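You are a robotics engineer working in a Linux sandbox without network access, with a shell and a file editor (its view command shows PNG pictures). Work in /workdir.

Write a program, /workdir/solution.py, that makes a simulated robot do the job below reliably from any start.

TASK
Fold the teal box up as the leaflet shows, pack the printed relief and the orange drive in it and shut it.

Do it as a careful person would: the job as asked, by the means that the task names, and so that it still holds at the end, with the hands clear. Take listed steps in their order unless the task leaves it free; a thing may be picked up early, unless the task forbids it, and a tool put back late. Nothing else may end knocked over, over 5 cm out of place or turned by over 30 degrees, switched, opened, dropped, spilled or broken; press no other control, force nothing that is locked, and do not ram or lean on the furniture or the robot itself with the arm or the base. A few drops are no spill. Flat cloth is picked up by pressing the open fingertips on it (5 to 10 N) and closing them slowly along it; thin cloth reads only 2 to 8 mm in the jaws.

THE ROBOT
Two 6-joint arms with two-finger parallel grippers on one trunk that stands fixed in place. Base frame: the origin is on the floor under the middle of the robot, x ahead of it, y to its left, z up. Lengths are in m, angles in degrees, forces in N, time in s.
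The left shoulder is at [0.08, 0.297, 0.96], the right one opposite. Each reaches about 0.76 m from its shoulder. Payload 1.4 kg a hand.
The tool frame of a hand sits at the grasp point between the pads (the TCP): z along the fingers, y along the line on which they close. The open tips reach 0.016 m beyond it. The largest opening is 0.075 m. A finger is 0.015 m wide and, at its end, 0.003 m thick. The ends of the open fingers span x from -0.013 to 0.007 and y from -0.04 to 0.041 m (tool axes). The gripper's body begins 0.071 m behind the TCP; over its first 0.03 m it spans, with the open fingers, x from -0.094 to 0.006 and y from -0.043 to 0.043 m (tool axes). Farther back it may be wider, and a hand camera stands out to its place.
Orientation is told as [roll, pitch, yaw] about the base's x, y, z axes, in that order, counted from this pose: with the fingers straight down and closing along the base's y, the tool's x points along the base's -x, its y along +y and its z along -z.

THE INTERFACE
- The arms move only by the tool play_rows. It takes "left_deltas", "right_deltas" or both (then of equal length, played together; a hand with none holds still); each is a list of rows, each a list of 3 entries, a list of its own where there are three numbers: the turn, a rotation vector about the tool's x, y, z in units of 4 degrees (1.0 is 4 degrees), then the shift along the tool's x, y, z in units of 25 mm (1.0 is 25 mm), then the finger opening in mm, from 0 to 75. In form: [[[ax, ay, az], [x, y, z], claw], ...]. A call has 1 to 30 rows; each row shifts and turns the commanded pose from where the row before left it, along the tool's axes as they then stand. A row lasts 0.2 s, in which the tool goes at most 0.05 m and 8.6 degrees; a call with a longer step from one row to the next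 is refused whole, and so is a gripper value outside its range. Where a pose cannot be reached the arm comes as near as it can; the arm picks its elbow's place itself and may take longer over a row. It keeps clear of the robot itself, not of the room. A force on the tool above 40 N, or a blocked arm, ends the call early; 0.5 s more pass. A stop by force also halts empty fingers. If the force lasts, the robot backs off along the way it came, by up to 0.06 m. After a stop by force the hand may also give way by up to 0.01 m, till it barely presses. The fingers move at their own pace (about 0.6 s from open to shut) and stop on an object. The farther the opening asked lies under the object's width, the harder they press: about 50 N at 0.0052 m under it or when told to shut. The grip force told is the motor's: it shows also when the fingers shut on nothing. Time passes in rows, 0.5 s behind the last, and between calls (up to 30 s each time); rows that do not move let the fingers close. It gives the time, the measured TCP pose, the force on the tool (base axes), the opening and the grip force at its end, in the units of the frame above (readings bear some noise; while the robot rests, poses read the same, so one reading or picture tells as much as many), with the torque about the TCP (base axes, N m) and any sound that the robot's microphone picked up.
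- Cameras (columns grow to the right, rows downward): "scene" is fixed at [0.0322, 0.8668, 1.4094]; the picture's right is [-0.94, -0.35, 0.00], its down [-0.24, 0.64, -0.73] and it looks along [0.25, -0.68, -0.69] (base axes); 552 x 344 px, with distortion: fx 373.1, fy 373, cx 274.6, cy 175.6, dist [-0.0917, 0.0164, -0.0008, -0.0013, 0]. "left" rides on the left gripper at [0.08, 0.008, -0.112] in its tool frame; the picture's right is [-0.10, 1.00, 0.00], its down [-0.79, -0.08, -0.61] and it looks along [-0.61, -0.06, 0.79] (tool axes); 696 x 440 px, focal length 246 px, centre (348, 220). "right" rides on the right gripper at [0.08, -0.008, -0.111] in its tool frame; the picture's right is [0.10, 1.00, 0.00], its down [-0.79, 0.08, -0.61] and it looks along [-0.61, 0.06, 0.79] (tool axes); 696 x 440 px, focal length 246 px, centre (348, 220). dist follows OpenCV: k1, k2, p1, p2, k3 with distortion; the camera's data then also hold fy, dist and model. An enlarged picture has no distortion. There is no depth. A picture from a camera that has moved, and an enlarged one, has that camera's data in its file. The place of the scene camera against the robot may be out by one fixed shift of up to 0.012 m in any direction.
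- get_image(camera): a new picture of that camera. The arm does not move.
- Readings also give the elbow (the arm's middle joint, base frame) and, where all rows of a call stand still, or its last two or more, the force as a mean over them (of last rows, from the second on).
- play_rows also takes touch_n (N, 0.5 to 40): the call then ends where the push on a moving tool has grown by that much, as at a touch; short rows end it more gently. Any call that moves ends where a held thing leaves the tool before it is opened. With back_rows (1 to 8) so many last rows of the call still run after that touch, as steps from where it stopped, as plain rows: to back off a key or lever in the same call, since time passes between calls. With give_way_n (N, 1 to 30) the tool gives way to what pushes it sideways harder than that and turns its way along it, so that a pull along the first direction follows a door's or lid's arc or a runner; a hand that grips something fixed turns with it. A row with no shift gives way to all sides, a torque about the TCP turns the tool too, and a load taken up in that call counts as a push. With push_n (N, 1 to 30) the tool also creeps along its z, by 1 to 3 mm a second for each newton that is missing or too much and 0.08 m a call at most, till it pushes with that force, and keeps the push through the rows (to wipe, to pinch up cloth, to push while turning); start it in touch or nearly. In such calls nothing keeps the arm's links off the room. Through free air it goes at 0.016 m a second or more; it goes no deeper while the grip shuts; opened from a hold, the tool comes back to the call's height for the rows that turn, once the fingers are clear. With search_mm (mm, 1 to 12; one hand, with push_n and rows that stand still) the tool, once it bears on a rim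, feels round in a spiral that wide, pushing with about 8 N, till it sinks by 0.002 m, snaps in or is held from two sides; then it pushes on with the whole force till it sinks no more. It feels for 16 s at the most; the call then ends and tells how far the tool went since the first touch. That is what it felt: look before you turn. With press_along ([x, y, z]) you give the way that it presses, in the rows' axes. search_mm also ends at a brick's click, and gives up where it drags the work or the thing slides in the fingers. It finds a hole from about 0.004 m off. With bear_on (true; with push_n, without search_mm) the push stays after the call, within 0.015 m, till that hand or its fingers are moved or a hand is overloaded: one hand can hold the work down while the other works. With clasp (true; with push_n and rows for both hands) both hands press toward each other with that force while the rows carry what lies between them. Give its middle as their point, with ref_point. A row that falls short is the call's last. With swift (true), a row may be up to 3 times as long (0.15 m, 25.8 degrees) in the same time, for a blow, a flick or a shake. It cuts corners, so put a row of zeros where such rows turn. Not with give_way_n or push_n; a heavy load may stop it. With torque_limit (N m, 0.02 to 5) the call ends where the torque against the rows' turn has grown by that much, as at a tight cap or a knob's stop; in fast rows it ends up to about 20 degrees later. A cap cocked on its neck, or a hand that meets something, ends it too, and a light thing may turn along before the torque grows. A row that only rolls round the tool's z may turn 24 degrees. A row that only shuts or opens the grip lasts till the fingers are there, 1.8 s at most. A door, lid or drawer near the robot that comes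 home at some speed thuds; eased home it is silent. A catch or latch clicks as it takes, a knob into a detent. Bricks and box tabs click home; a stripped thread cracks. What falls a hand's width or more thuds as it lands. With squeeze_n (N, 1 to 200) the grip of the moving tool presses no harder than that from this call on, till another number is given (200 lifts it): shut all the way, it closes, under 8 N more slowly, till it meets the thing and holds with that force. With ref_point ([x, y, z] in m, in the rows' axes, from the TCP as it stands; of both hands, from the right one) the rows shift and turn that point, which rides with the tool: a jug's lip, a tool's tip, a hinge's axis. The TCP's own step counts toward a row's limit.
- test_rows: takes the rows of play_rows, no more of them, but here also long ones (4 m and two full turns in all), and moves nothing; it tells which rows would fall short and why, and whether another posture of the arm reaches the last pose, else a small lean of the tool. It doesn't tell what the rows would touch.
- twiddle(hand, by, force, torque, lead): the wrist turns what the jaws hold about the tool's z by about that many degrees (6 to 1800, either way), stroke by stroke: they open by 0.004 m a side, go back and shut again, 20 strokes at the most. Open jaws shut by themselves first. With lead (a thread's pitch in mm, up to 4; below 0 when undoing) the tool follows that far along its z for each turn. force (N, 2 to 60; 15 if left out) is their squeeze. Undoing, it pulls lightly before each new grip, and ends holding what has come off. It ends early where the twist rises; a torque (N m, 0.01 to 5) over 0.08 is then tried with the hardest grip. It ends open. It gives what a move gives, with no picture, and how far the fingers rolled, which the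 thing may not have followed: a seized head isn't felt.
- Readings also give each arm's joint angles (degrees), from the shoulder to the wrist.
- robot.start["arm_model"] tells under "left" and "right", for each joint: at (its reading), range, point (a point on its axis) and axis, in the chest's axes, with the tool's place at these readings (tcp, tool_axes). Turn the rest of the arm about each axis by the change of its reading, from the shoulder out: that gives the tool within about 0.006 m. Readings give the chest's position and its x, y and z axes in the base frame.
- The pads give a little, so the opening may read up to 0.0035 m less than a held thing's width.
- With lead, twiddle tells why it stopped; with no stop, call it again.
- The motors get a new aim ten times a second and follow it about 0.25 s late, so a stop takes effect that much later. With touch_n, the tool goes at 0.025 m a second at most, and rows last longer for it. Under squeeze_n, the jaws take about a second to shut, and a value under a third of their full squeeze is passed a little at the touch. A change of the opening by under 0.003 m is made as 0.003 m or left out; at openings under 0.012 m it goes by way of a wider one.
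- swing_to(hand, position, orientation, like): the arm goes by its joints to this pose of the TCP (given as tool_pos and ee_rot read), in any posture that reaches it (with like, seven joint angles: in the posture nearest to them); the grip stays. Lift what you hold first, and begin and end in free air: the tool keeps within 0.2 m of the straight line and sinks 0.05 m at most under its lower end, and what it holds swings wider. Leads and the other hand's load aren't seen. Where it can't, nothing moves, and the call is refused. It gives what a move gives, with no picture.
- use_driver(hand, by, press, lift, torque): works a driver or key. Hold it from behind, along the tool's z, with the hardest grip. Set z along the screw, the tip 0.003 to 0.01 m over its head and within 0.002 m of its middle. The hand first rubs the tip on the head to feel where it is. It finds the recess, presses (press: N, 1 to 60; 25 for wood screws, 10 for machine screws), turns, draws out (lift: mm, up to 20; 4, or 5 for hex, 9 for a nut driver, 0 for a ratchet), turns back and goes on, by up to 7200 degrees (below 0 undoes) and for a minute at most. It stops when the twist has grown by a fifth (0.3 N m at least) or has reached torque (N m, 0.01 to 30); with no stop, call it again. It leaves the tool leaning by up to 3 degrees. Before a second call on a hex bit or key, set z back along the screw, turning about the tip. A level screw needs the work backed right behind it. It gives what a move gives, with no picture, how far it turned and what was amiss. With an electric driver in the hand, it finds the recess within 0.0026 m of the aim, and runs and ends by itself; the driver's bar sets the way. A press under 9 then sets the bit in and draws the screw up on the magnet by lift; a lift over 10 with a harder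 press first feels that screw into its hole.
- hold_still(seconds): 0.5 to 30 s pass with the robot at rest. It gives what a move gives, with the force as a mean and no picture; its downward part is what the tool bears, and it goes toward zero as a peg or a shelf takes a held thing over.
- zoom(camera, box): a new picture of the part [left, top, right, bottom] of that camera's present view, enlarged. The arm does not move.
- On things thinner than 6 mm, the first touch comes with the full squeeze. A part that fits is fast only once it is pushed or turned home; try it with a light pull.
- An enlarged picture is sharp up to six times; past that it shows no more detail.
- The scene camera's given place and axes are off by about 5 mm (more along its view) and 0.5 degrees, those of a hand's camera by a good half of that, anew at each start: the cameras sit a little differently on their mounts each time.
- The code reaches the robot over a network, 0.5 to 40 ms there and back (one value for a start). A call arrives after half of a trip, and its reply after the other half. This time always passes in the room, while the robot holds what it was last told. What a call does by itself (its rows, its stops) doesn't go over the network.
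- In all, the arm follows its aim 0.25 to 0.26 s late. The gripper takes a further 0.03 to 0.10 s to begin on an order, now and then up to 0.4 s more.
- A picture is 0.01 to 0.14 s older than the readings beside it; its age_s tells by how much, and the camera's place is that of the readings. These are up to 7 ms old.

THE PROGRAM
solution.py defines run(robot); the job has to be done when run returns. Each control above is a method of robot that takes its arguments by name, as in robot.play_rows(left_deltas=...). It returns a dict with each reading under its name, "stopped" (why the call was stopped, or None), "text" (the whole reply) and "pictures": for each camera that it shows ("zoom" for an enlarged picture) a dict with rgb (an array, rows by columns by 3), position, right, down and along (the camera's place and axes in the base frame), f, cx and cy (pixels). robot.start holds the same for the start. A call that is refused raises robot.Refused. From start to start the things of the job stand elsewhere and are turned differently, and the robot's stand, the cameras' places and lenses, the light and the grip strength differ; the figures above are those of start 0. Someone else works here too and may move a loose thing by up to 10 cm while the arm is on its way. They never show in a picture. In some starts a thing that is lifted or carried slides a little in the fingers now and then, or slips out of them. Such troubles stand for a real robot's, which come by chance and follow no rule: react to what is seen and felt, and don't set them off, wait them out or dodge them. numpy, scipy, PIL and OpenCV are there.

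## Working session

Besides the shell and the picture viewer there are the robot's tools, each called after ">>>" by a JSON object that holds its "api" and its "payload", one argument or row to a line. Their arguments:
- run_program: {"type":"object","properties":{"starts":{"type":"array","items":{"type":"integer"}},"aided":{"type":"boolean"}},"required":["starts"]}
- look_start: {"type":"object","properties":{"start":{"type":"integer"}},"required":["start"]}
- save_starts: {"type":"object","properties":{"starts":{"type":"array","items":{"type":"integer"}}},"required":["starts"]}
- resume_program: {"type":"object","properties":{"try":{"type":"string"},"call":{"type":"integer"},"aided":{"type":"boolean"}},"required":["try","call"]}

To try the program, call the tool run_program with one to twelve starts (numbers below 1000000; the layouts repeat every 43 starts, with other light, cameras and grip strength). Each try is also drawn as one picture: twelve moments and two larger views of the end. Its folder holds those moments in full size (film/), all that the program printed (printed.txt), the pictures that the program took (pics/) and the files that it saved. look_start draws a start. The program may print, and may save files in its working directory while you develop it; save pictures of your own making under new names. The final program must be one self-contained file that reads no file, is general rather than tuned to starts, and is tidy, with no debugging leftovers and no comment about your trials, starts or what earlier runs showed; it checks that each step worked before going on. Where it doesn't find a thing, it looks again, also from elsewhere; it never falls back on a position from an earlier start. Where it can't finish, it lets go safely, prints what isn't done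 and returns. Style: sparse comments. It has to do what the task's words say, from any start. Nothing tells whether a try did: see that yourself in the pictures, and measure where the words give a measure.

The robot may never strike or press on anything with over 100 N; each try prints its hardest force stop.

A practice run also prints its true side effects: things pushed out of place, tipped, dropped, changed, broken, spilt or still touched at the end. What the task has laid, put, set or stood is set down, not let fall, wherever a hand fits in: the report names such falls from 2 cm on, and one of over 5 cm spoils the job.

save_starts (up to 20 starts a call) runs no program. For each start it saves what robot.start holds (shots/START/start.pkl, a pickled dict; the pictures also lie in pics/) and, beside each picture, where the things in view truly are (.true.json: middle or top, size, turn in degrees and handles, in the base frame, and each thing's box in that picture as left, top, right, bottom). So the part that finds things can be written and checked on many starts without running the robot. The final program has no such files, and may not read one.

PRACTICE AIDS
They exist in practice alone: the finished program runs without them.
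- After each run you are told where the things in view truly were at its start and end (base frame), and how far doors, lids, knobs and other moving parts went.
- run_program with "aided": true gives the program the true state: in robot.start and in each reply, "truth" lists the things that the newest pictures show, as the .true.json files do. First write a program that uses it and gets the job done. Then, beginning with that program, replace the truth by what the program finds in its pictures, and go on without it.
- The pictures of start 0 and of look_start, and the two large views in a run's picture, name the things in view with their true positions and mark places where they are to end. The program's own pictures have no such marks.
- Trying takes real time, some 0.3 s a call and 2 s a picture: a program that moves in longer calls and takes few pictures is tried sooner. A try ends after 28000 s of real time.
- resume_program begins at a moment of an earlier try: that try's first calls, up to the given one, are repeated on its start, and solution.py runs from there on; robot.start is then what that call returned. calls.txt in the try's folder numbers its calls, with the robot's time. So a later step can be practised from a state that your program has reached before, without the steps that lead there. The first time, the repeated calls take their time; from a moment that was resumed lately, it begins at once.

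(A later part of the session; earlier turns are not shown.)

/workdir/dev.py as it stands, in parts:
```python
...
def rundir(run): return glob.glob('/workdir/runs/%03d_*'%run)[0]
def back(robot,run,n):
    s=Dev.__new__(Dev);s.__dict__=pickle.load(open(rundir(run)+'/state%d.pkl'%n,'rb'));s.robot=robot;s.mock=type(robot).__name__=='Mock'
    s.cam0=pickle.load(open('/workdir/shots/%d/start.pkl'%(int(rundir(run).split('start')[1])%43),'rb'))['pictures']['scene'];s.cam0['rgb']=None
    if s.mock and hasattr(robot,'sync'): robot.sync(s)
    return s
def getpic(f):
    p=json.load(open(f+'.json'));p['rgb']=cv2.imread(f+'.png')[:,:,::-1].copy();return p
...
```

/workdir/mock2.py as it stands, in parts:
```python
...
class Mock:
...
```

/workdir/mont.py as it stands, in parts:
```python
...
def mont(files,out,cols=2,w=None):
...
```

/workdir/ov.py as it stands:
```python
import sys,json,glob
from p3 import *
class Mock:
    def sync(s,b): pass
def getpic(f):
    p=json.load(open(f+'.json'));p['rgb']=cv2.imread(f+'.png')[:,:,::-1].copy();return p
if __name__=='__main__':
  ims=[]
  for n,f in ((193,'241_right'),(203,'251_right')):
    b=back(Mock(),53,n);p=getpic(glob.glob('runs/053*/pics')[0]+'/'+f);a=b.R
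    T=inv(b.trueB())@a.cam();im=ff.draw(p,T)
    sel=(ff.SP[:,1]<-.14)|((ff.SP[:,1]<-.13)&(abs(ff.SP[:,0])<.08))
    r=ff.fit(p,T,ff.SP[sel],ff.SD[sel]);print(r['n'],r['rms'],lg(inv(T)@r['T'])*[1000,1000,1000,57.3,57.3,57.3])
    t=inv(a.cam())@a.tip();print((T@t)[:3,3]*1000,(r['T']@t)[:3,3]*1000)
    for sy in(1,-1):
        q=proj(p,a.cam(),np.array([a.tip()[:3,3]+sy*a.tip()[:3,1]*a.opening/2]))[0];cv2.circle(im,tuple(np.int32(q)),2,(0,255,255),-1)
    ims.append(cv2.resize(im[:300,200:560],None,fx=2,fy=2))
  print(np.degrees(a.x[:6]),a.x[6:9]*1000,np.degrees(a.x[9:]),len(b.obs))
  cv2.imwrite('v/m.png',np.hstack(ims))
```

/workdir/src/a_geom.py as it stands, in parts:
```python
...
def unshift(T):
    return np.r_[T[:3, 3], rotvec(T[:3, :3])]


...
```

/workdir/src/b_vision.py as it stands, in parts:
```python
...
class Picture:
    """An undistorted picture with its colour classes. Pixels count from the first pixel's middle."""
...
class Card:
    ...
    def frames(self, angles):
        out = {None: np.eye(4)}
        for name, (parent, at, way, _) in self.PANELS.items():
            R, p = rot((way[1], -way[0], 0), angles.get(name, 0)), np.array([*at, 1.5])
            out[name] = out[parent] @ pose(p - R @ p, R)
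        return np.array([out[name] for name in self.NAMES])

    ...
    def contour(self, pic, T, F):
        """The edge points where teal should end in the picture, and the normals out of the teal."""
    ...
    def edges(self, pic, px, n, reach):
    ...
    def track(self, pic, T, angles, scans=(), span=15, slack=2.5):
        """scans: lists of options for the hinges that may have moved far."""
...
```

```bash
cd /workdir; cat t3.py; ls runs/079_start13/pics runs/079_start13/*.pkl
```

```text
import sys,time,re
sys.path.insert(0,'src')
import ov,core,glob,pickle,json
from b_vision import *
np.set_printoptions(linewidth=200,suppress=True,precision=1)
NM={'front wall':'front','wall top':'top','inner wall':'inner','back wall':'back','lid':'lid','lid flap':'flap','left side':'side-','right side':'side+','left front ear':'front ear-','right front ear':'front ear+','left back ear':'back ear-','right back ear':'back ear+','left lid wing':'wing-','right lid wing':'wing+'}
def mm(T): T=T.copy();T[:3,3]*=1000;return T
def draw(pic,r):
    im=cv2.resize(pic.rgb[:,:,::-1],None,fx=2,fy=2,interpolation=cv2.INTER_CUBIC);i,px,n=CARD.contour(pic,r['T'],CARD.frames(r['angles']));f,ok,cl=CARD.edges(pic,px,n,2)
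    for p,o,q in zip(px,ok,f): cv2.circle(im,tuple(np.int32(p*2+1)),1,(0,255,255) if o and norm(p-q)<1 else (0,0,255),-1)
    return im
def pics(run):
    d=glob.glob('runs/%03d_*'%run)[0];C=[int(l.split()[0]) for l in open(d+'/calls.txt') if l.split()[-1] in('get_image','zoom')]
    F=sorted(glob.glob(d+'/pics/*.png'));return [(c,f[:-4]) for c,f in zip(C[::-1],F[::-1]) if glob.glob(d+'/state%d.pkl'%c)][::-1]
if __name__=='__main__':
  ims=[]
  for run in map(int,sys.argv[1:]):
    for c,f in pics(run):
        h=f.split('_')[-1]
        if h not in('left','right'): continue
        b=core.back(ov.Mock(),run,c);a=b.L if h=='left' else b.R;pic=Picture(ov.getpic(f))
        tr={NM[k]:t['now'] for k,t in b.truth.items() if k in NM};T=mm(inv(b.trueB())@a.cam())
        t0=time.time();r=CARD.track(pic,T,tr,[[{k:x} for x in range(0,140,4)] for k in('side+','side-')])
        print(run,c,h,'%.1fs'%(time.time()-t0),r['count'],'%.2f'%r['share'],unshift(r['T']@inv(T)),' '.join('%s %.0f%+.0f(%.1f)'%(k,tr[k],r['angles'][k]-tr[k],r['sd'][k]) for k in tr if abs(r['angles'][k]-tr[k])>1.5 or k.startswith('side')));ims.append(draw(pic,r))
  import mont;mont.mont([ims[i] for i in np.linspace(0,len(ims)-1,4).astype(int)],'v/m.png',2,900)
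runs/079_start13/state406.pkl
runs/079_start13/state407.pkl
runs/079_start13/state408.pkl
runs/079_start13/state409.pkl
runs/079_start13/state410.pkl
runs/079_start13/state411.pkl
runs/079_start13/state412.pkl
runs/079_start13/state413.pkl
runs/079_start13/state414.pkl
runs/079_start13/state415.pkl
runs/079_start13/state416.pkl
runs/079_start13/state417.pkl

runs/079_start13/pics:
465_zoom.json
465_zoom.png
476_right.json
476_right.png
477_right.json
477_right.png
```

```bash
cd /workdir; cat > see.py <<'E'
"""python3 see.py RUN CALL [CALL..]: overlay of the tracker on the picture taken in that call (negative: from the end)"""
from dev import *
import mock2,mont
def pics(run):
    d=rundir(run);C=[int(l.split()[0]) for l in open(d+'/calls.txt') if l.split()[-1] in('get_image','zoom')]
    F=sorted(glob.glob(d+'/pics/*.png'),key=lambda f:int(f.split('/')[-1].split('_')[0]));return dict([(c,f[:-4]) for c,f in zip(C[::-1],F[::-1])][::-1])
def draw(pic,T,ang):
    im=cv2.resize(pic.rgb[:,:,::-1],None,fx=2,fy=2,interpolation=cv2.INTER_CUBIC);i,px,n=CARD.contour(pic,T,CARD.frames(ang));f,ok,cl=CARD.edges(pic,px,n,2)
    for p,o,q,c in zip(px,ok,f,cl): cv2.circle(im,tuple(np.int32(p*2+1)),2,(0,255,255) if o and norm(p-q)<1 else (0,0,255) if c else (255,0,0),-1)
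    return im
def load(run,c):
    P=pics(run);c=list(P)[c] if c<0 else c;f=P[c];b=back(mock2.Mock(13),run,c);a=b.left if f.endswith('left') else b.right
    return b,a,Picture(getpic(f))
if __name__=='__main__':
    ims=[]
    for c in sys.argv[2:]:
        b,a,pic=load(int(sys.argv[1]),int(c));T=inv(b.box)@a.eye();r=CARD.track(pic,T,b.angles)
        print(r['count'],r['share'],unshift(r['T']@inv(T)),{k:(int(v),int(b.tr.get(k,-1))) for k,v in r['angles'].items()})
        ims+=[draw(pic,r['T'],r['angles']),cv2.resize(cv2.merge([np.uint8(255*pic.teal),np.uint8(255*pic.teal),np.uint8(255-255*pic.clear)]),None,fx=2,fy=2)]
    mont.mont(ims,'v/m.png',2,800)
E
python3 see.py 79 -1
```

```text
163 0.5397350993377483 [-8.  -4.1  1.8 -0.3  0.4  0.6] {'side+': (87, 88), 'side-': (87, 88), 'back ear+': (87, 90), 'back ear-': (95, 95), 'front ear+': (90, 89), 'front ear-': (89, 89), 'front': (90, 89), 'top': (86, 85), 'inner': (94, 93), 'wing+': (98, 97), 'wing-': (88, 87), 'flap': (61, 60), 'back': (92, 90), 'lid': (61, 63)}
```

View /workdir/v/m.png

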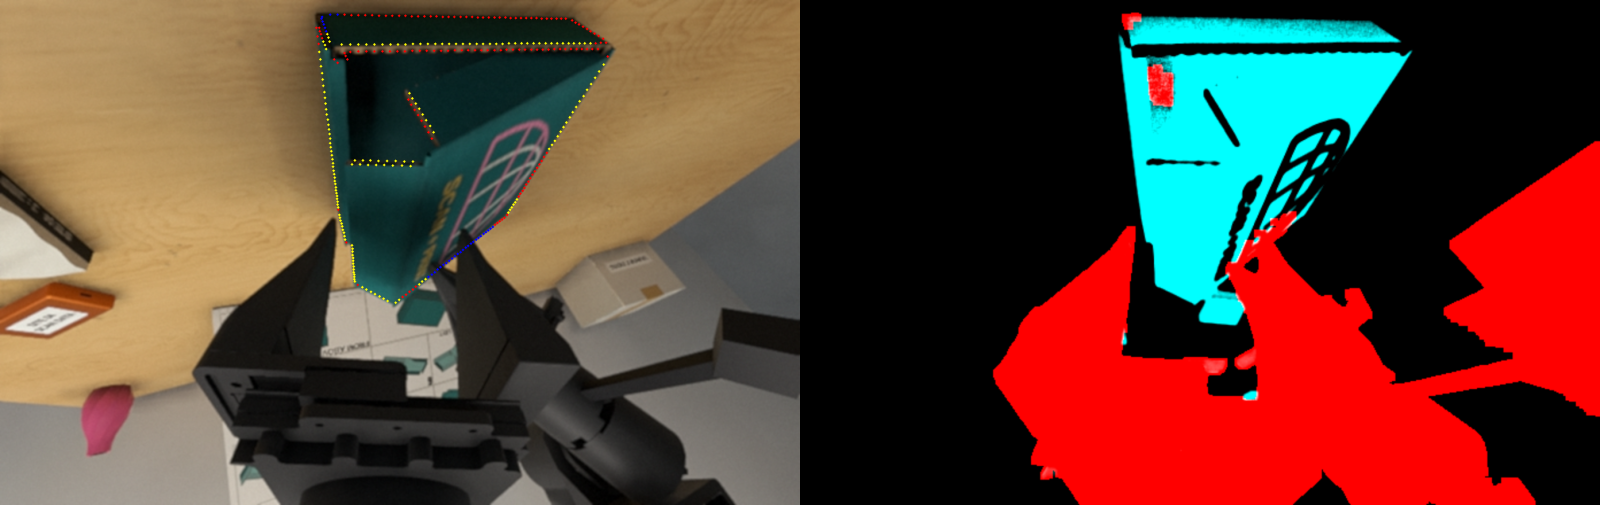

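```bash
cd /workdir && ls
```

```text
__pycache__
cal1.pkl
cal1.py
cal2.py
cal3.py
chk.sh
conv.py
core.py
dev.py
dev0.py
flatfit.py
geo0.py
hist.py
kin.py
maps.py
maps2.py
mock.py
mock2.py
mont.py
ov.py
p2.py
p3.py
pics
prim.py
rect0.py
runs
see.py
shots
solution.py
src
st
start0
t1.py
t2.py
t3.py
t4.py
t5.py
t6.py
t7.py
tab.py
v
```

```bash
cd /workdir && wc -l src/*.py dev.py solution.py st/*.py mock2.py && cat solution.py
```

```text
   92 src/a_geom.py
  252 src/b_vision.py
  225 src/c_arm.py
  122 src/d_eyes.py
  168 src/e_fold.py
   66 dev.py
   51 solution.py
   59 st/front66.py
   53 mock2.py
 1088 total
import sys; sys.path.insert(0,'/workdir')
from dev import *
G=('back','lid','flap','wing+','wing-','back ear+','back ear-')
def face(be,la,r,off=1.5): return [0,1.5]+43*ray(be)+r*ray(be+la)+off*ray(be+la-90)
def lift(b,L,fl):
    c=Crease(b,L,[0,86.7],[0,1],1)
    def mid(t,r,gap,shut=None):
        roll=t+fl-90;p=face(.85*t,.15*t,162.8,0)+r*ray(t+fl)
        return c.tips(*(p-gap/2*ray(roll)),roll,gap,shut=shut)
    b.travel(L,mid(0,85,26));b.go(L,mid(0,42,26));b.settle(L);b.go(L,mid(0,16,26),pace=12)
    b.go(L,*[mid(0,16,3,0)]*4,squeeze_n=12);b.st(c,'grip',*G)
    b.go(L,*[mid(t,16,3,0) for t in (5,10,20,30,40,50,58,65)],pace=18);b.shot();b.st(c,'up',*G)
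    b.go(L,*[mid(t,16,3,0) for t in (50,40,28)],pace=22)
    b.go(L,*[mid(28,16,30)]*3,mid(28,55,30));b.shot();b.st(c,'free',*G)
def push(b,L):
    c=Crease(b,L,[42,86.7],[0,1],1);I=lambda p,roll=-36:c.tips(*p,roll,0)
    tip=lambda be,la,h=30:face(be,la,164,4)-h*ray(max(be+la,59))
    b.go(L,I((235,140),-15),I((245,70),-28),I((215,30)),I(tip(13,0)));b.st(c,'under',*G)
    for part in (((22,2),(30,4),(42,7),(54,9)),((66,11),(78,12),(90,14)),((91,25),(91,35),(91,45),(91,55),(91,63))):
        b.go(L,*[I(tip(*k)) for k in part],pace=15);b.st(c,part[-1],*G)
def tuck(b,R,L,fl):
    f=Crease(b,R,[-18,-86.6],[0,-1],-1);f.lean=20;c=Crease(b,L,[-18,86.7],[0,1],1)
    F=lambda p:np.array([-p[0]-173.3,p[1]])
    def pair(phi,a,force=0,up=0,more=0):
        K=face(91,phi-91,162.8,0);A=F(K-22*ray(phi)+(1.5+up)*ray(phi-90));O=F(K+22*ray(phi+a)+(1.5+up)*ray(phi+a-90));v=O-A
        d=-force*ray(180-phi)
        return f.tips(*(A-more*ray(180-phi)),atan2(v[1],v[0]),norm(v),d)
    T=R.goal;out=-b.box[:3,1]
    on=lambda la,up,roll,gap:f.tips(*F(face(91,la,141,1.5+up)),roll,gap)
    b.angles.update(back=91,lid=62)
    b.go(R,T,pose(10*out)@raised(T,8),pose(50*out)@raised(T,30),pose(60*out)@raised(T,90));b.st(c,'left',*G);b.go(R,on(62,16,-18,65));b.look(R,('lid',50,75),span=20)
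    b.go(R,on(62,16,-18,65),on(68,0,-18,65),pace=10);b.st(f,'take',*G)
    b.go(L,raised(L.goal,15),c.tips(45,90,-30,0),c.tips(35,30,-12,0),c.tips(30,6,-12,0));b.settle(L)
    b.go(L,c.tips(8,5,-12,0),c.tips(8,0,-12,0),c.tips(8,0,-12,0,(0,-15)),pace=6);b.st(c,'stop',*G)
    b.go(R,on(68,0,2,65));b.look(R,('lid',60,78));b.shot();b.go(R,on(68,0,2,65),pair(159,fl-12));b.st(f,'over',*G)
    b.go(R,*[pair(160,a,5*(a-fl)/(100-fl)) for a in np.linspace(fl,102,7)],squeeze_n=30);b.st(f,'bent',*G)
    more=0
    for _ in range(3):
        e=R.miss()@out
        if abs(e)<2: break
        more+=e;want=R.goal;b.go(R,pair(160,102,5+.25*more));b.st(f,'more %.1f'%e,*G)
    b.go(R,*[pair(p,102,5+.25*more) for p in (163,166,169,172)]);b.st(f,'in',*G);b.shot()
    A=F(face(91,81,141));b.go(R,*[f.tips(*A,-25,45)]*2);b.st(f,'open',*G)
    A=F(face(91,90,141));b.go(R,f.tips(*A,-5,55,(0,-3)),f.tips(*A,0,55,(0,-12)),pace=6);b.st(f,'press',*G);b.hold(5)
    b.go(R,f.tips(*A,0,55),f.tips(A[0],A[1]+15,0,55),pace=6);b.st(f,'rel',*G);b.shot()
    b.go(L,c.tips(8,0,-12,0),c.tips(14,5,-12,0),c.tips(50,60,-12,0));b.hold(5);b.shot();print(b.ang(*G))
def run(robot):
    b=back(robot,76,405);L,R=b.arms;fl=61
    f=Crease(b,R,[-18,-86.6],[0,-1],-1);f.lean=10
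    b.go(R,R.goal,raised(R.goal,20),f.tips(-5,62,-35,0),f.tips(-5,54,-35,0));b.settle(R);b.go(R,*[f.tips(-5,43,-35,0,(0,-F)) for F in (0,0,2,5,10)],pace=4);b.st(f,'pin',*G)
    push(b,L);tuck(b,R,L,fl)
```

```bash
cd /workdir && cat src/a_geom.py src/b_vision.py
```

```text
"""Folds the teal mailer, packs the relief and the drive, and shuts it. Lengths are in mm."""
import cv2
import numpy as np
from numpy.linalg import inv, norm
from scipy.ndimage import map_coordinates
from scipy.optimize import least_squares
from scipy.spatial.transform import Rotation

TABLE = 740.0
X, Y, Z = np.eye(3)


class Trouble(Exception):
    pass


def sin(a):
    return np.sin(np.radians(a))


def cos(a):
    return np.cos(np.radians(a))


def atan2(y, x):
    return np.degrees(np.arctan2(y, x))


def wrap(a, period=360):
    return (a + period / 2) % period - period / 2


def unit(v):
    return np.asarray(v, float) / norm(v)


def rot(axis, a):
    x, y, z = axis
    K = np.array([[0, -z, y], [z, 0, -x], [-y, x, 0]])
    return np.eye(3) + sin(a) * K + (1 - cos(a)) * K @ K


def rotvec(R):
    return Rotation.from_matrix(R).as_rotvec(degrees=True)


def pose(p=(0, 0, 0), R=np.eye(3)):
    T = np.eye(4)
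    T[:3, :3], T[:3, 3] = R, p
    return T


def shift(x):
    return pose(x[:3], Rotation.from_rotvec(x[3:], degrees=True).as_matrix())


def unshift(T):
    return np.r_[T[:3, 3], rotvec(T[:3, :3])]


def apply(T, P):
    return np.asarray(P, float) @ T[:3, :3].T + T[:3, 3]


def mix(A, B, t):
    turn = shift(np.r_[0, 0, 0, t * rotvec(A[:3, :3].T @ B[:3, :3])])[:3, :3]
    return pose(A[:3, 3] + t * (B[:3, 3] - A[:3, 3]), A[:3, :3] @ turn)


def planar(x, y, yaw):
    return pose([x, y, TABLE], rot(Z, yaw))


def flat(T):
    return np.array([T[0, 3], T[1, 3], atan2(T[1, 0], T[0, 0])])


def raised(T, h):
    return pose(T[:3, 3] + h * Z, T[:3, :3])


def rpy(r, p, y):
    return rot(Z, y) @ rot(Y, p) @ rot(X, r) @ np.diag([-1.0, 1, -1])


def frame(z, x):
    y = unit(np.cross(z, x))
    return np.c_[np.cross(y, unit(z)), y, unit(z)]


def sample(image, px, fill=0.0):
    return map_coordinates(image, [px[..., 1], px[..., 0]], order=1, cval=fill)
from a_geom import *


class Picture:
    """An undistorted picture with its colour classes. Pixels count from the first pixel's middle."""

    def __init__(self, data):
        self.f = np.array([data['f'], data.get('fy', data['f'])])
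        self.c = np.array([data['cx'], data['cy']]) - 0.5
        rgb = np.ascontiguousarray(data['rgb'])
        if data.get('dist') is not None:
            K = np.array([[self.f[0], 0, self.c[0]], [0, self.f[1], self.c[1]], [0, 0, 1]])
            rgb = cv2.undistort(rgb, K, np.array(data['dist'], float))
        axes = np.array([data['right'], data['down'], data['along']]).T
        self.T = pose(1000 * np.array(data['position']), Rotation.from_matrix(axes).as_matrix())
        self.rgb = rgb
        r, g, b = cv2.split(cv2.GaussianBlur(rgb.astype('f4'), (0, 0), 0.5))
        self.level = 0.5 * (g + b) - 0.72 * r
        self.teal = np.clip((np.minimum(g, 1.25 * b) - r) / (g + r + 20) / 0.16 - 0.45, 0, 1)
        grey = (self.teal < 0.5) & (r - b < 0.12 * (r + b) + 6) & (r < 105)
        robot = cv2.morphologyEx(grey.astype('u1'), cv2.MORPH_OPEN, np.ones((5, 5), 'u1'))
        self.clear = 1 - cv2.dilate(robot, np.ones((3, 3), 'u1')).astype('f4')

    def project(self, T, P):
        Q = (P - T[:3, 3]) @ T[:3, :3]
        return Q[..., :2] / np.maximum(Q[..., 2:], 1) * self.f + self.c

    def rays(self, T, px):
        d = (np.asarray(px, float) - self.c) / self.f
        return np.concatenate([d, np.ones_like(d[..., :1])], -1) @ T[:3, :3].T

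    def lift(self, T, px, z):
        d = self.rays(T, px)
        return T[:3, 3] + d * (z - T[2, 3]) / np.minimum(d[..., 2:], -1e-3)

    def inside(self, px, margin=3):
        return ((px > margin) & (px < np.array(self.teal.shape[::-1]) - 1 - margin)).all(-1)


def both(half):
    return half + [(-u, v) for u, v in half[::-1]]


def blank():
    """Panels in the box's frame (u to the right, v to the lid): parent, hinge, its way out, outlines."""
    panels = {
        'base': (None, (0, 0), (0, 1), [both([(81.5, -86.6), (81.5, 86.7)])]),
        'front': ('base', (0, -86.6), (0, -1), [both([(82.2, -129.5), (82.2, -86.6)])]),
        'top': ('front', (0, -129.5), (0, -1), [both([(78.4, -136.3), (78.4, -129.5)])]),
        'inner': ('top', (0, -136.3), (0, -1), [both([(75.4, -176.6), (78.2, -136.3)])] + [
            [(s * u, v) for u, v in ((27.5, -176.6), (29, -179.5), (60, -179.5), (61.5, -176.6))] for s in (1, -1)]),
        'back': ('base', (0, 86.7), (0, 1), [both([(81, 86.7), (81, 129.7)])]),
        'lid': ('back', (0, 129.7), (0, 1), [both([(77.1, 129.7), (77.1, 292.5)])]),
        'flap': ('lid', (0, 292.5), (0, 1), [both([(71, 292.5), (60, 324.5)])])}
    for s, k in ((1, '+'), (-1, '-')):
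        for name, parent, (u, v), (du, dv), outline in (
                ('side', 'base', (81.5, 0), (1, 0), [(81.5, -83.2), (123.3, -83.2), (123.3, 83.2), (81.5, 83.2)]),
                ('front ear', 'side' + k, (0, -83.2), (0, -1),
                 [(84, -83.2), (121.6, -83.2), (121.6, -121), (112, -138.4), (84, -138.4)]),
                ('back ear', 'side' + k, (0, 83.2), (0, 1),
                 [(84, 83.2), (121.6, 83.2), (121.6, 113), (112, 132.4), (84, 132.4)]),
                ('wing', 'lid', (77.1, 0), (1, 0),
                 [(77.1, 135), (86, 138), (97, 148), (105, 160), (110.6, 172), (110.6, 270), (77.1, 283)])):
            panels[name + k] = (parent, (s * u, v), (s * du, dv), [[(s * a, b) for a, b in outline]])
    return panels


class Card:
    """The mailer as convex plates on hinges."""
    PANELS = blank()
    NAMES = list(PANELS)

    def __init__(self):
        plates = [(i, np.array(o, float)) for i, p in enumerate(self.PANELS.values()) for o in p[3]]
        self.owner = np.array([i for i, _ in plates])
        self.planes = np.tile([0, 0, 1, -1e3], (len(plates), 9, 1))
        self.cut = np.zeros((len(plates), 9), bool)
        edges = []
        for j, (i, o) in enumerate(plates):
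            self.planes[j, :2] = [0, 0, 1, -3], [0, 0, -1, 0]
            for k, (a, b) in enumerate(zip(o, np.roll(o, -1, 0)), 2):
                t = unit(b - a)
                n = np.array([t[1], -t[0]])
                n *= np.sign(n @ (a - o.mean(0)))
                self.planes[j, k] = [*n, 0, -n @ a]
                beyond = tuple((a + b) / 2 + 0.3 * n)
                self.cut[j, k] = all(cv2.pointPolygonTest(p.astype('f4'), beyond, False) < 0 for _, p in plates)
                edges += [(*(a + t * d), z, *t, 0, i, self.cut[j, k])
                          for d in np.arange(3, norm(b - a) - 2, 4) for z in (0, 3)]
        edges = np.array(edges)
        self.points, self.along = edges[:, :3], edges[:, 3:6]
        self.panel, self.sharp = edges[:, 6].astype(int), edges[:, 7] > 0

    def frames(self, angles):
        out = {None: np.eye(4)}
        for name, (parent, at, way, _) in self.PANELS.items():
            R, p = rot((way[1], -way[0], 0), angles.get(name, 0)), np.array([*at, 1.5])
            out[name] = out[parent] @ pose(p - R @ p, R)
        return np.array([out[name] for name in self.NAMES])

    def branch(self, names):
        """Tells which panels move with these hinges."""
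        moved = set(names)
        for name, panel in self.PANELS.items():
            if panel[0] in moved:
                moved.add(name)
        return np.array([name in moved for name in self.NAMES])

    def place(self, F, index):
        G = F[self.panel[index]]
        return np.einsum('nij,nj->ni', G[:, :3, :3], self.points[index]) + G[:, :3, 3]

    def cast(self, F, eye, rays, panels=None):
        """Depth of the first hit along each ray, and whether a teal face shows there."""
        depth, teal = np.full(len(rays), np.inf, 'f4'), np.zeros(len(rays), bool)
        rays = rays.T.astype('f4')
        for planes, cut, i in zip(self.planes, self.cut, self.owner):
            if panels is None or panels[i]:
                planes = planes @ inv(F[i])
                slope = planes[:, :3].astype('f4') @ rays + np.float32(1e-9)
                t = -(planes @ np.r_[eye, 1]).astype('f4')[:, None] / slope
                enter = np.where(slope < 0, t, -1)
                near = enter.max(0)
                hit = (near > 0) & (near < np.where(slope > 0, t, np.inf).min(0)) & (near < depth)
                depth[hit], teal[hit] = near[hit], ~cut[enter[:, hit].argmax(0)]
        return depth, teal

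    def contour(self, pic, T, F):
        """The edge points where teal should end in the picture, and the normals out of the teal."""
        P = self.place(F, slice(None))
        px = pic.project(T, P)
        index = np.where(pic.inside(px) & ((P - T[:3, 3]) @ T[:3, 2] > 30))[0]
        px = px[index]
        along = np.einsum('nij,nj->ni', F[self.panel[index], :3, :3], self.along[index])
        t = pic.project(T, P[index] + along) - px
        n = t[:, ::-1] * [1, -1] / (norm(t, axis=1)[:, None] + 1e-9)
        probes = px + np.array([-2, -0.12, 0.12, 2])[:, None, None] * n
        teal = self.cast(F, T[:3, 3], pic.rays(T, probes).reshape(-1, 3))[1].reshape(4, -1)
        keep = (teal[0] == teal[1]) & (teal[1] != teal[2]) & (teal[2] == teal[3])
        return index[keep], px[keep], (n * np.where(teal[1], 1, -1)[:, None])[keep]

    def slide(self, pic, T, angles, unsure, span):
        """Coarse search for the box's place on the table."""
        F = self.frames(angles)
        index, _, n = self.contour(pic, T, F)
        use = np.where(~self.branch(unsure)[self.panel[index]])[0]
        use = use[::len(use) // 220 + 1]
        P, n = self.place(F, index[use]), n[use]
        teal = cv2.GaussianBlur(pic.teal, (0, 0), 1.3)
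        steps = np.arange(-span, span + 0.1, 2.5)
        grid = np.stack(np.meshgrid(steps, steps, [0.0]), -1).reshape(-1, 1, 3)
        best = (-np.inf, T)
        for yaw in np.arange(-(span // 5), span // 5 + 1) * 1.25:
            px = pic.project(T, P @ rot(Z, yaw).T + grid)
            step = sample(teal, px - 2.2 * n) - sample(teal, px + 2.2 * n)
            score = (step * sample(pic.clear, px + 2.2 * n)).sum(1) - 0.02 * (norm(grid[:, 0], axis=1) + 3 * abs(yaw))
            if score.max() > best[0]:
                best = (score.max(), inv(pose(grid[score.argmax(), 0], rot(Z, yaw))) @ T)
        return best[1]

    def scan(self, pic, T, angles, options):
        """Picks the set of hinge angles that paints the picture best."""
        moving = self.branch(options[0])
        frames = [self.frames({**angles, **option}) for option in options]
        region = np.zeros(pic.teal.shape, 'u1')
        for F in frames:
            px = pic.project(T, self.place(F, moving[self.panel]))
            cv2.fillConvexPoly(region, cv2.convexHull(np.clip(px, -2000, 2000).astype('i4')), 1)
        rows, cols = np.nonzero(region * (pic.clear > 0))
        pick = np.random.default_rng(0).permutation(len(rows))[:7000]
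        rows, cols = rows[pick], cols[pick]
        rays, seen = pic.rays(T, np.c_[cols, rows]), pic.teal[rows, cols]
        depth, teal = self.cast(frames[0], T[:3, 3], rays, ~moving)
        costs = []
        for F in frames:
            d, t = self.cast(F, T[:3, 3], rays, moving)
            costs.append(np.abs(np.where(d < depth, t, teal) - seen).sum())
        return options[int(np.argmin(costs))]

    def search(self, pic, T, yaws):
        """The likeliest places of the flat blank in a picture, best first."""
        cell, corner = 5.0, np.array([-100, -600])
        rows, cols = np.mgrid[:300, :230]
        px = pic.project(T, np.dstack([corner[0] + cell * cols, corner[1] + cell * rows, 0 * rows + TABLE]))
        seen = sample((2 * pic.teal - 1) * pic.clear, px).astype('f4')
        found = []
        for yaw in yaws:
            shape = np.zeros((151, 151), 'u1')
            for outline in (o for panel in self.PANELS.values() for o in panel[3]):
                cv2.fillConvexPoly(shape, np.int32(16 * (outline @ rot(Z, yaw)[:2, :2].T / cell + 75)), 1, shift=4)
            pattern = 2 * shape.astype('f4') - cv2.dilate(shape, np.ones((11, 11), 'u1'))
            _, score, _, at = cv2.minMaxLoc(cv2.filter2D(seen, -1, pattern, borderType=cv2.BORDER_CONSTANT))
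            found.append((score / shape.sum(), *(corner + cell * np.array(at)), yaw))
        found.sort(reverse=True)
        rivals = [f for f in found if abs(wrap(f[3] - found[0][3])) > 150]
        return [planar(*f[1:]) for f in found[:1] + rivals[:1] if f[0] > 0.1]

    def edges(self, pic, px, n, reach):
        s = np.arange(-reach - 2, reach + 2.1, 0.5)
        line = px[:, None] + s[:, None] * n[:, None]
        level, teal, clear = sample(pic.level, line), sample(pic.teal, line), sample(pic.clear, line)
        slope = level[:, 2:-4] + level[:, 1:-5] - level[:, 4:-2] - level[:, 5:-1]
        middle, low = slope[:, 1:-1], np.minimum(teal[:, 6:-2], teal[:, 8:])
        peak = (middle >= slope[:, :-2]) & (middle >= slope[:, 2:]) & (middle > 10)
        peak &= (teal[:, :-8] > 0.7) & (low < 0.45) & (clear[:, 8:] > 0.9) & (clear[:, 4:-4] > 0.9)
        i = np.where(peak, np.abs(s[4:-4]), 99).argmin(1)
        k = np.arange(len(px))
        a, b, c = slope[k, i], slope[k, i + 1], slope[k, i + 2]
        offset = s[4:-4][i] + 0.25 * (a - c) / np.minimum(a - 2 * b + c, -1e-3)
        return px + offset[:, None] * n, peak.any(1), clear[:, len(s) // 2 - 4:len(s) // 2 + 5].min(1) > 0.9

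    def refine(self, pic, T, angles, loose, reaches, spread=(20, 20, 3, 1, 1, 5)):
        """Fits the camera's place T in the box's frame and the loose hinges to the teal edges."""
        names, angles = list(loose), dict(angles)
        prior = 1 / np.r_[spread, [loose[k] for k in names]] ** 2
        total = np.zeros(len(prior))
        for reach in reaches:
            F = self.frames(angles)
            index, px, n = self.contour(pic, T, F)
            found, ok, clear = self.edges(pic, px, n, reach)
            index, px, n, found = index[ok], px[ok], n[ok], found[ok]
            P = self.place(F, index)
            moved = [pic.project(shift(0.01 * e) @ T, P) for e in np.eye(6)]
            moved += [pic.project(T, self.place(self.frames({**angles, k: angles.get(k, 0) + 0.01}), index)) for k in names]
            J = np.array([((m - px) * n).sum(1) / 0.01 for m in moved]).T
            r0, x = ((px - found) * n).sum(1), np.zeros(len(prior))
            for _ in range(4):
                r = r0 + J @ x
                w = np.where(self.sharp[index], 1, 0.2) / (1 + (r / (0.25 * reach)) ** 2)
                H = J.T @ (J * w[:, None])
                x = -np.linalg.solve(H + np.diag(prior), J.T @ (w * r0) + prior * total)
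            total += x
            T = shift(x[:6]) @ T
            angles.update({k: angles.get(k, 0) + d for k, d in zip(names, x[6:])})
        good = np.abs(r0 + J @ x) < 1
        sd = np.sqrt(np.diag(inv(H + np.diag(prior))))
        return dict(T=T, angles=angles, count=good.sum(), share=good.sum() / max(clear.sum(), 1), H=H[:6, :6],
                    sd=dict(zip(names, sd[6:])), spread=sd[:6])

    def track(self, pic, T, angles, scans=(), span=15, slack=2.5):
        """scans: lists of options for the hinges that may have moved far."""
        unsure = [k for options in scans for k in options[0]]
        T = self.slide(pic, T, angles, unsure, span)
        loose = {k: slack for k in angles}
        if scans:
            T = self.refine(pic, T, angles, {**loose, **{k: 20 for k in unsure}}, (4, 3))['T']
            for options in scans:
                angles = {**angles, **self.scan(pic, T, angles, options)}
        return self.refine(pic, T, angles, {**loose, **{k: 5 for k in unsure}}, (6, 4, 3, 2, 2))


CARD = Card()
```

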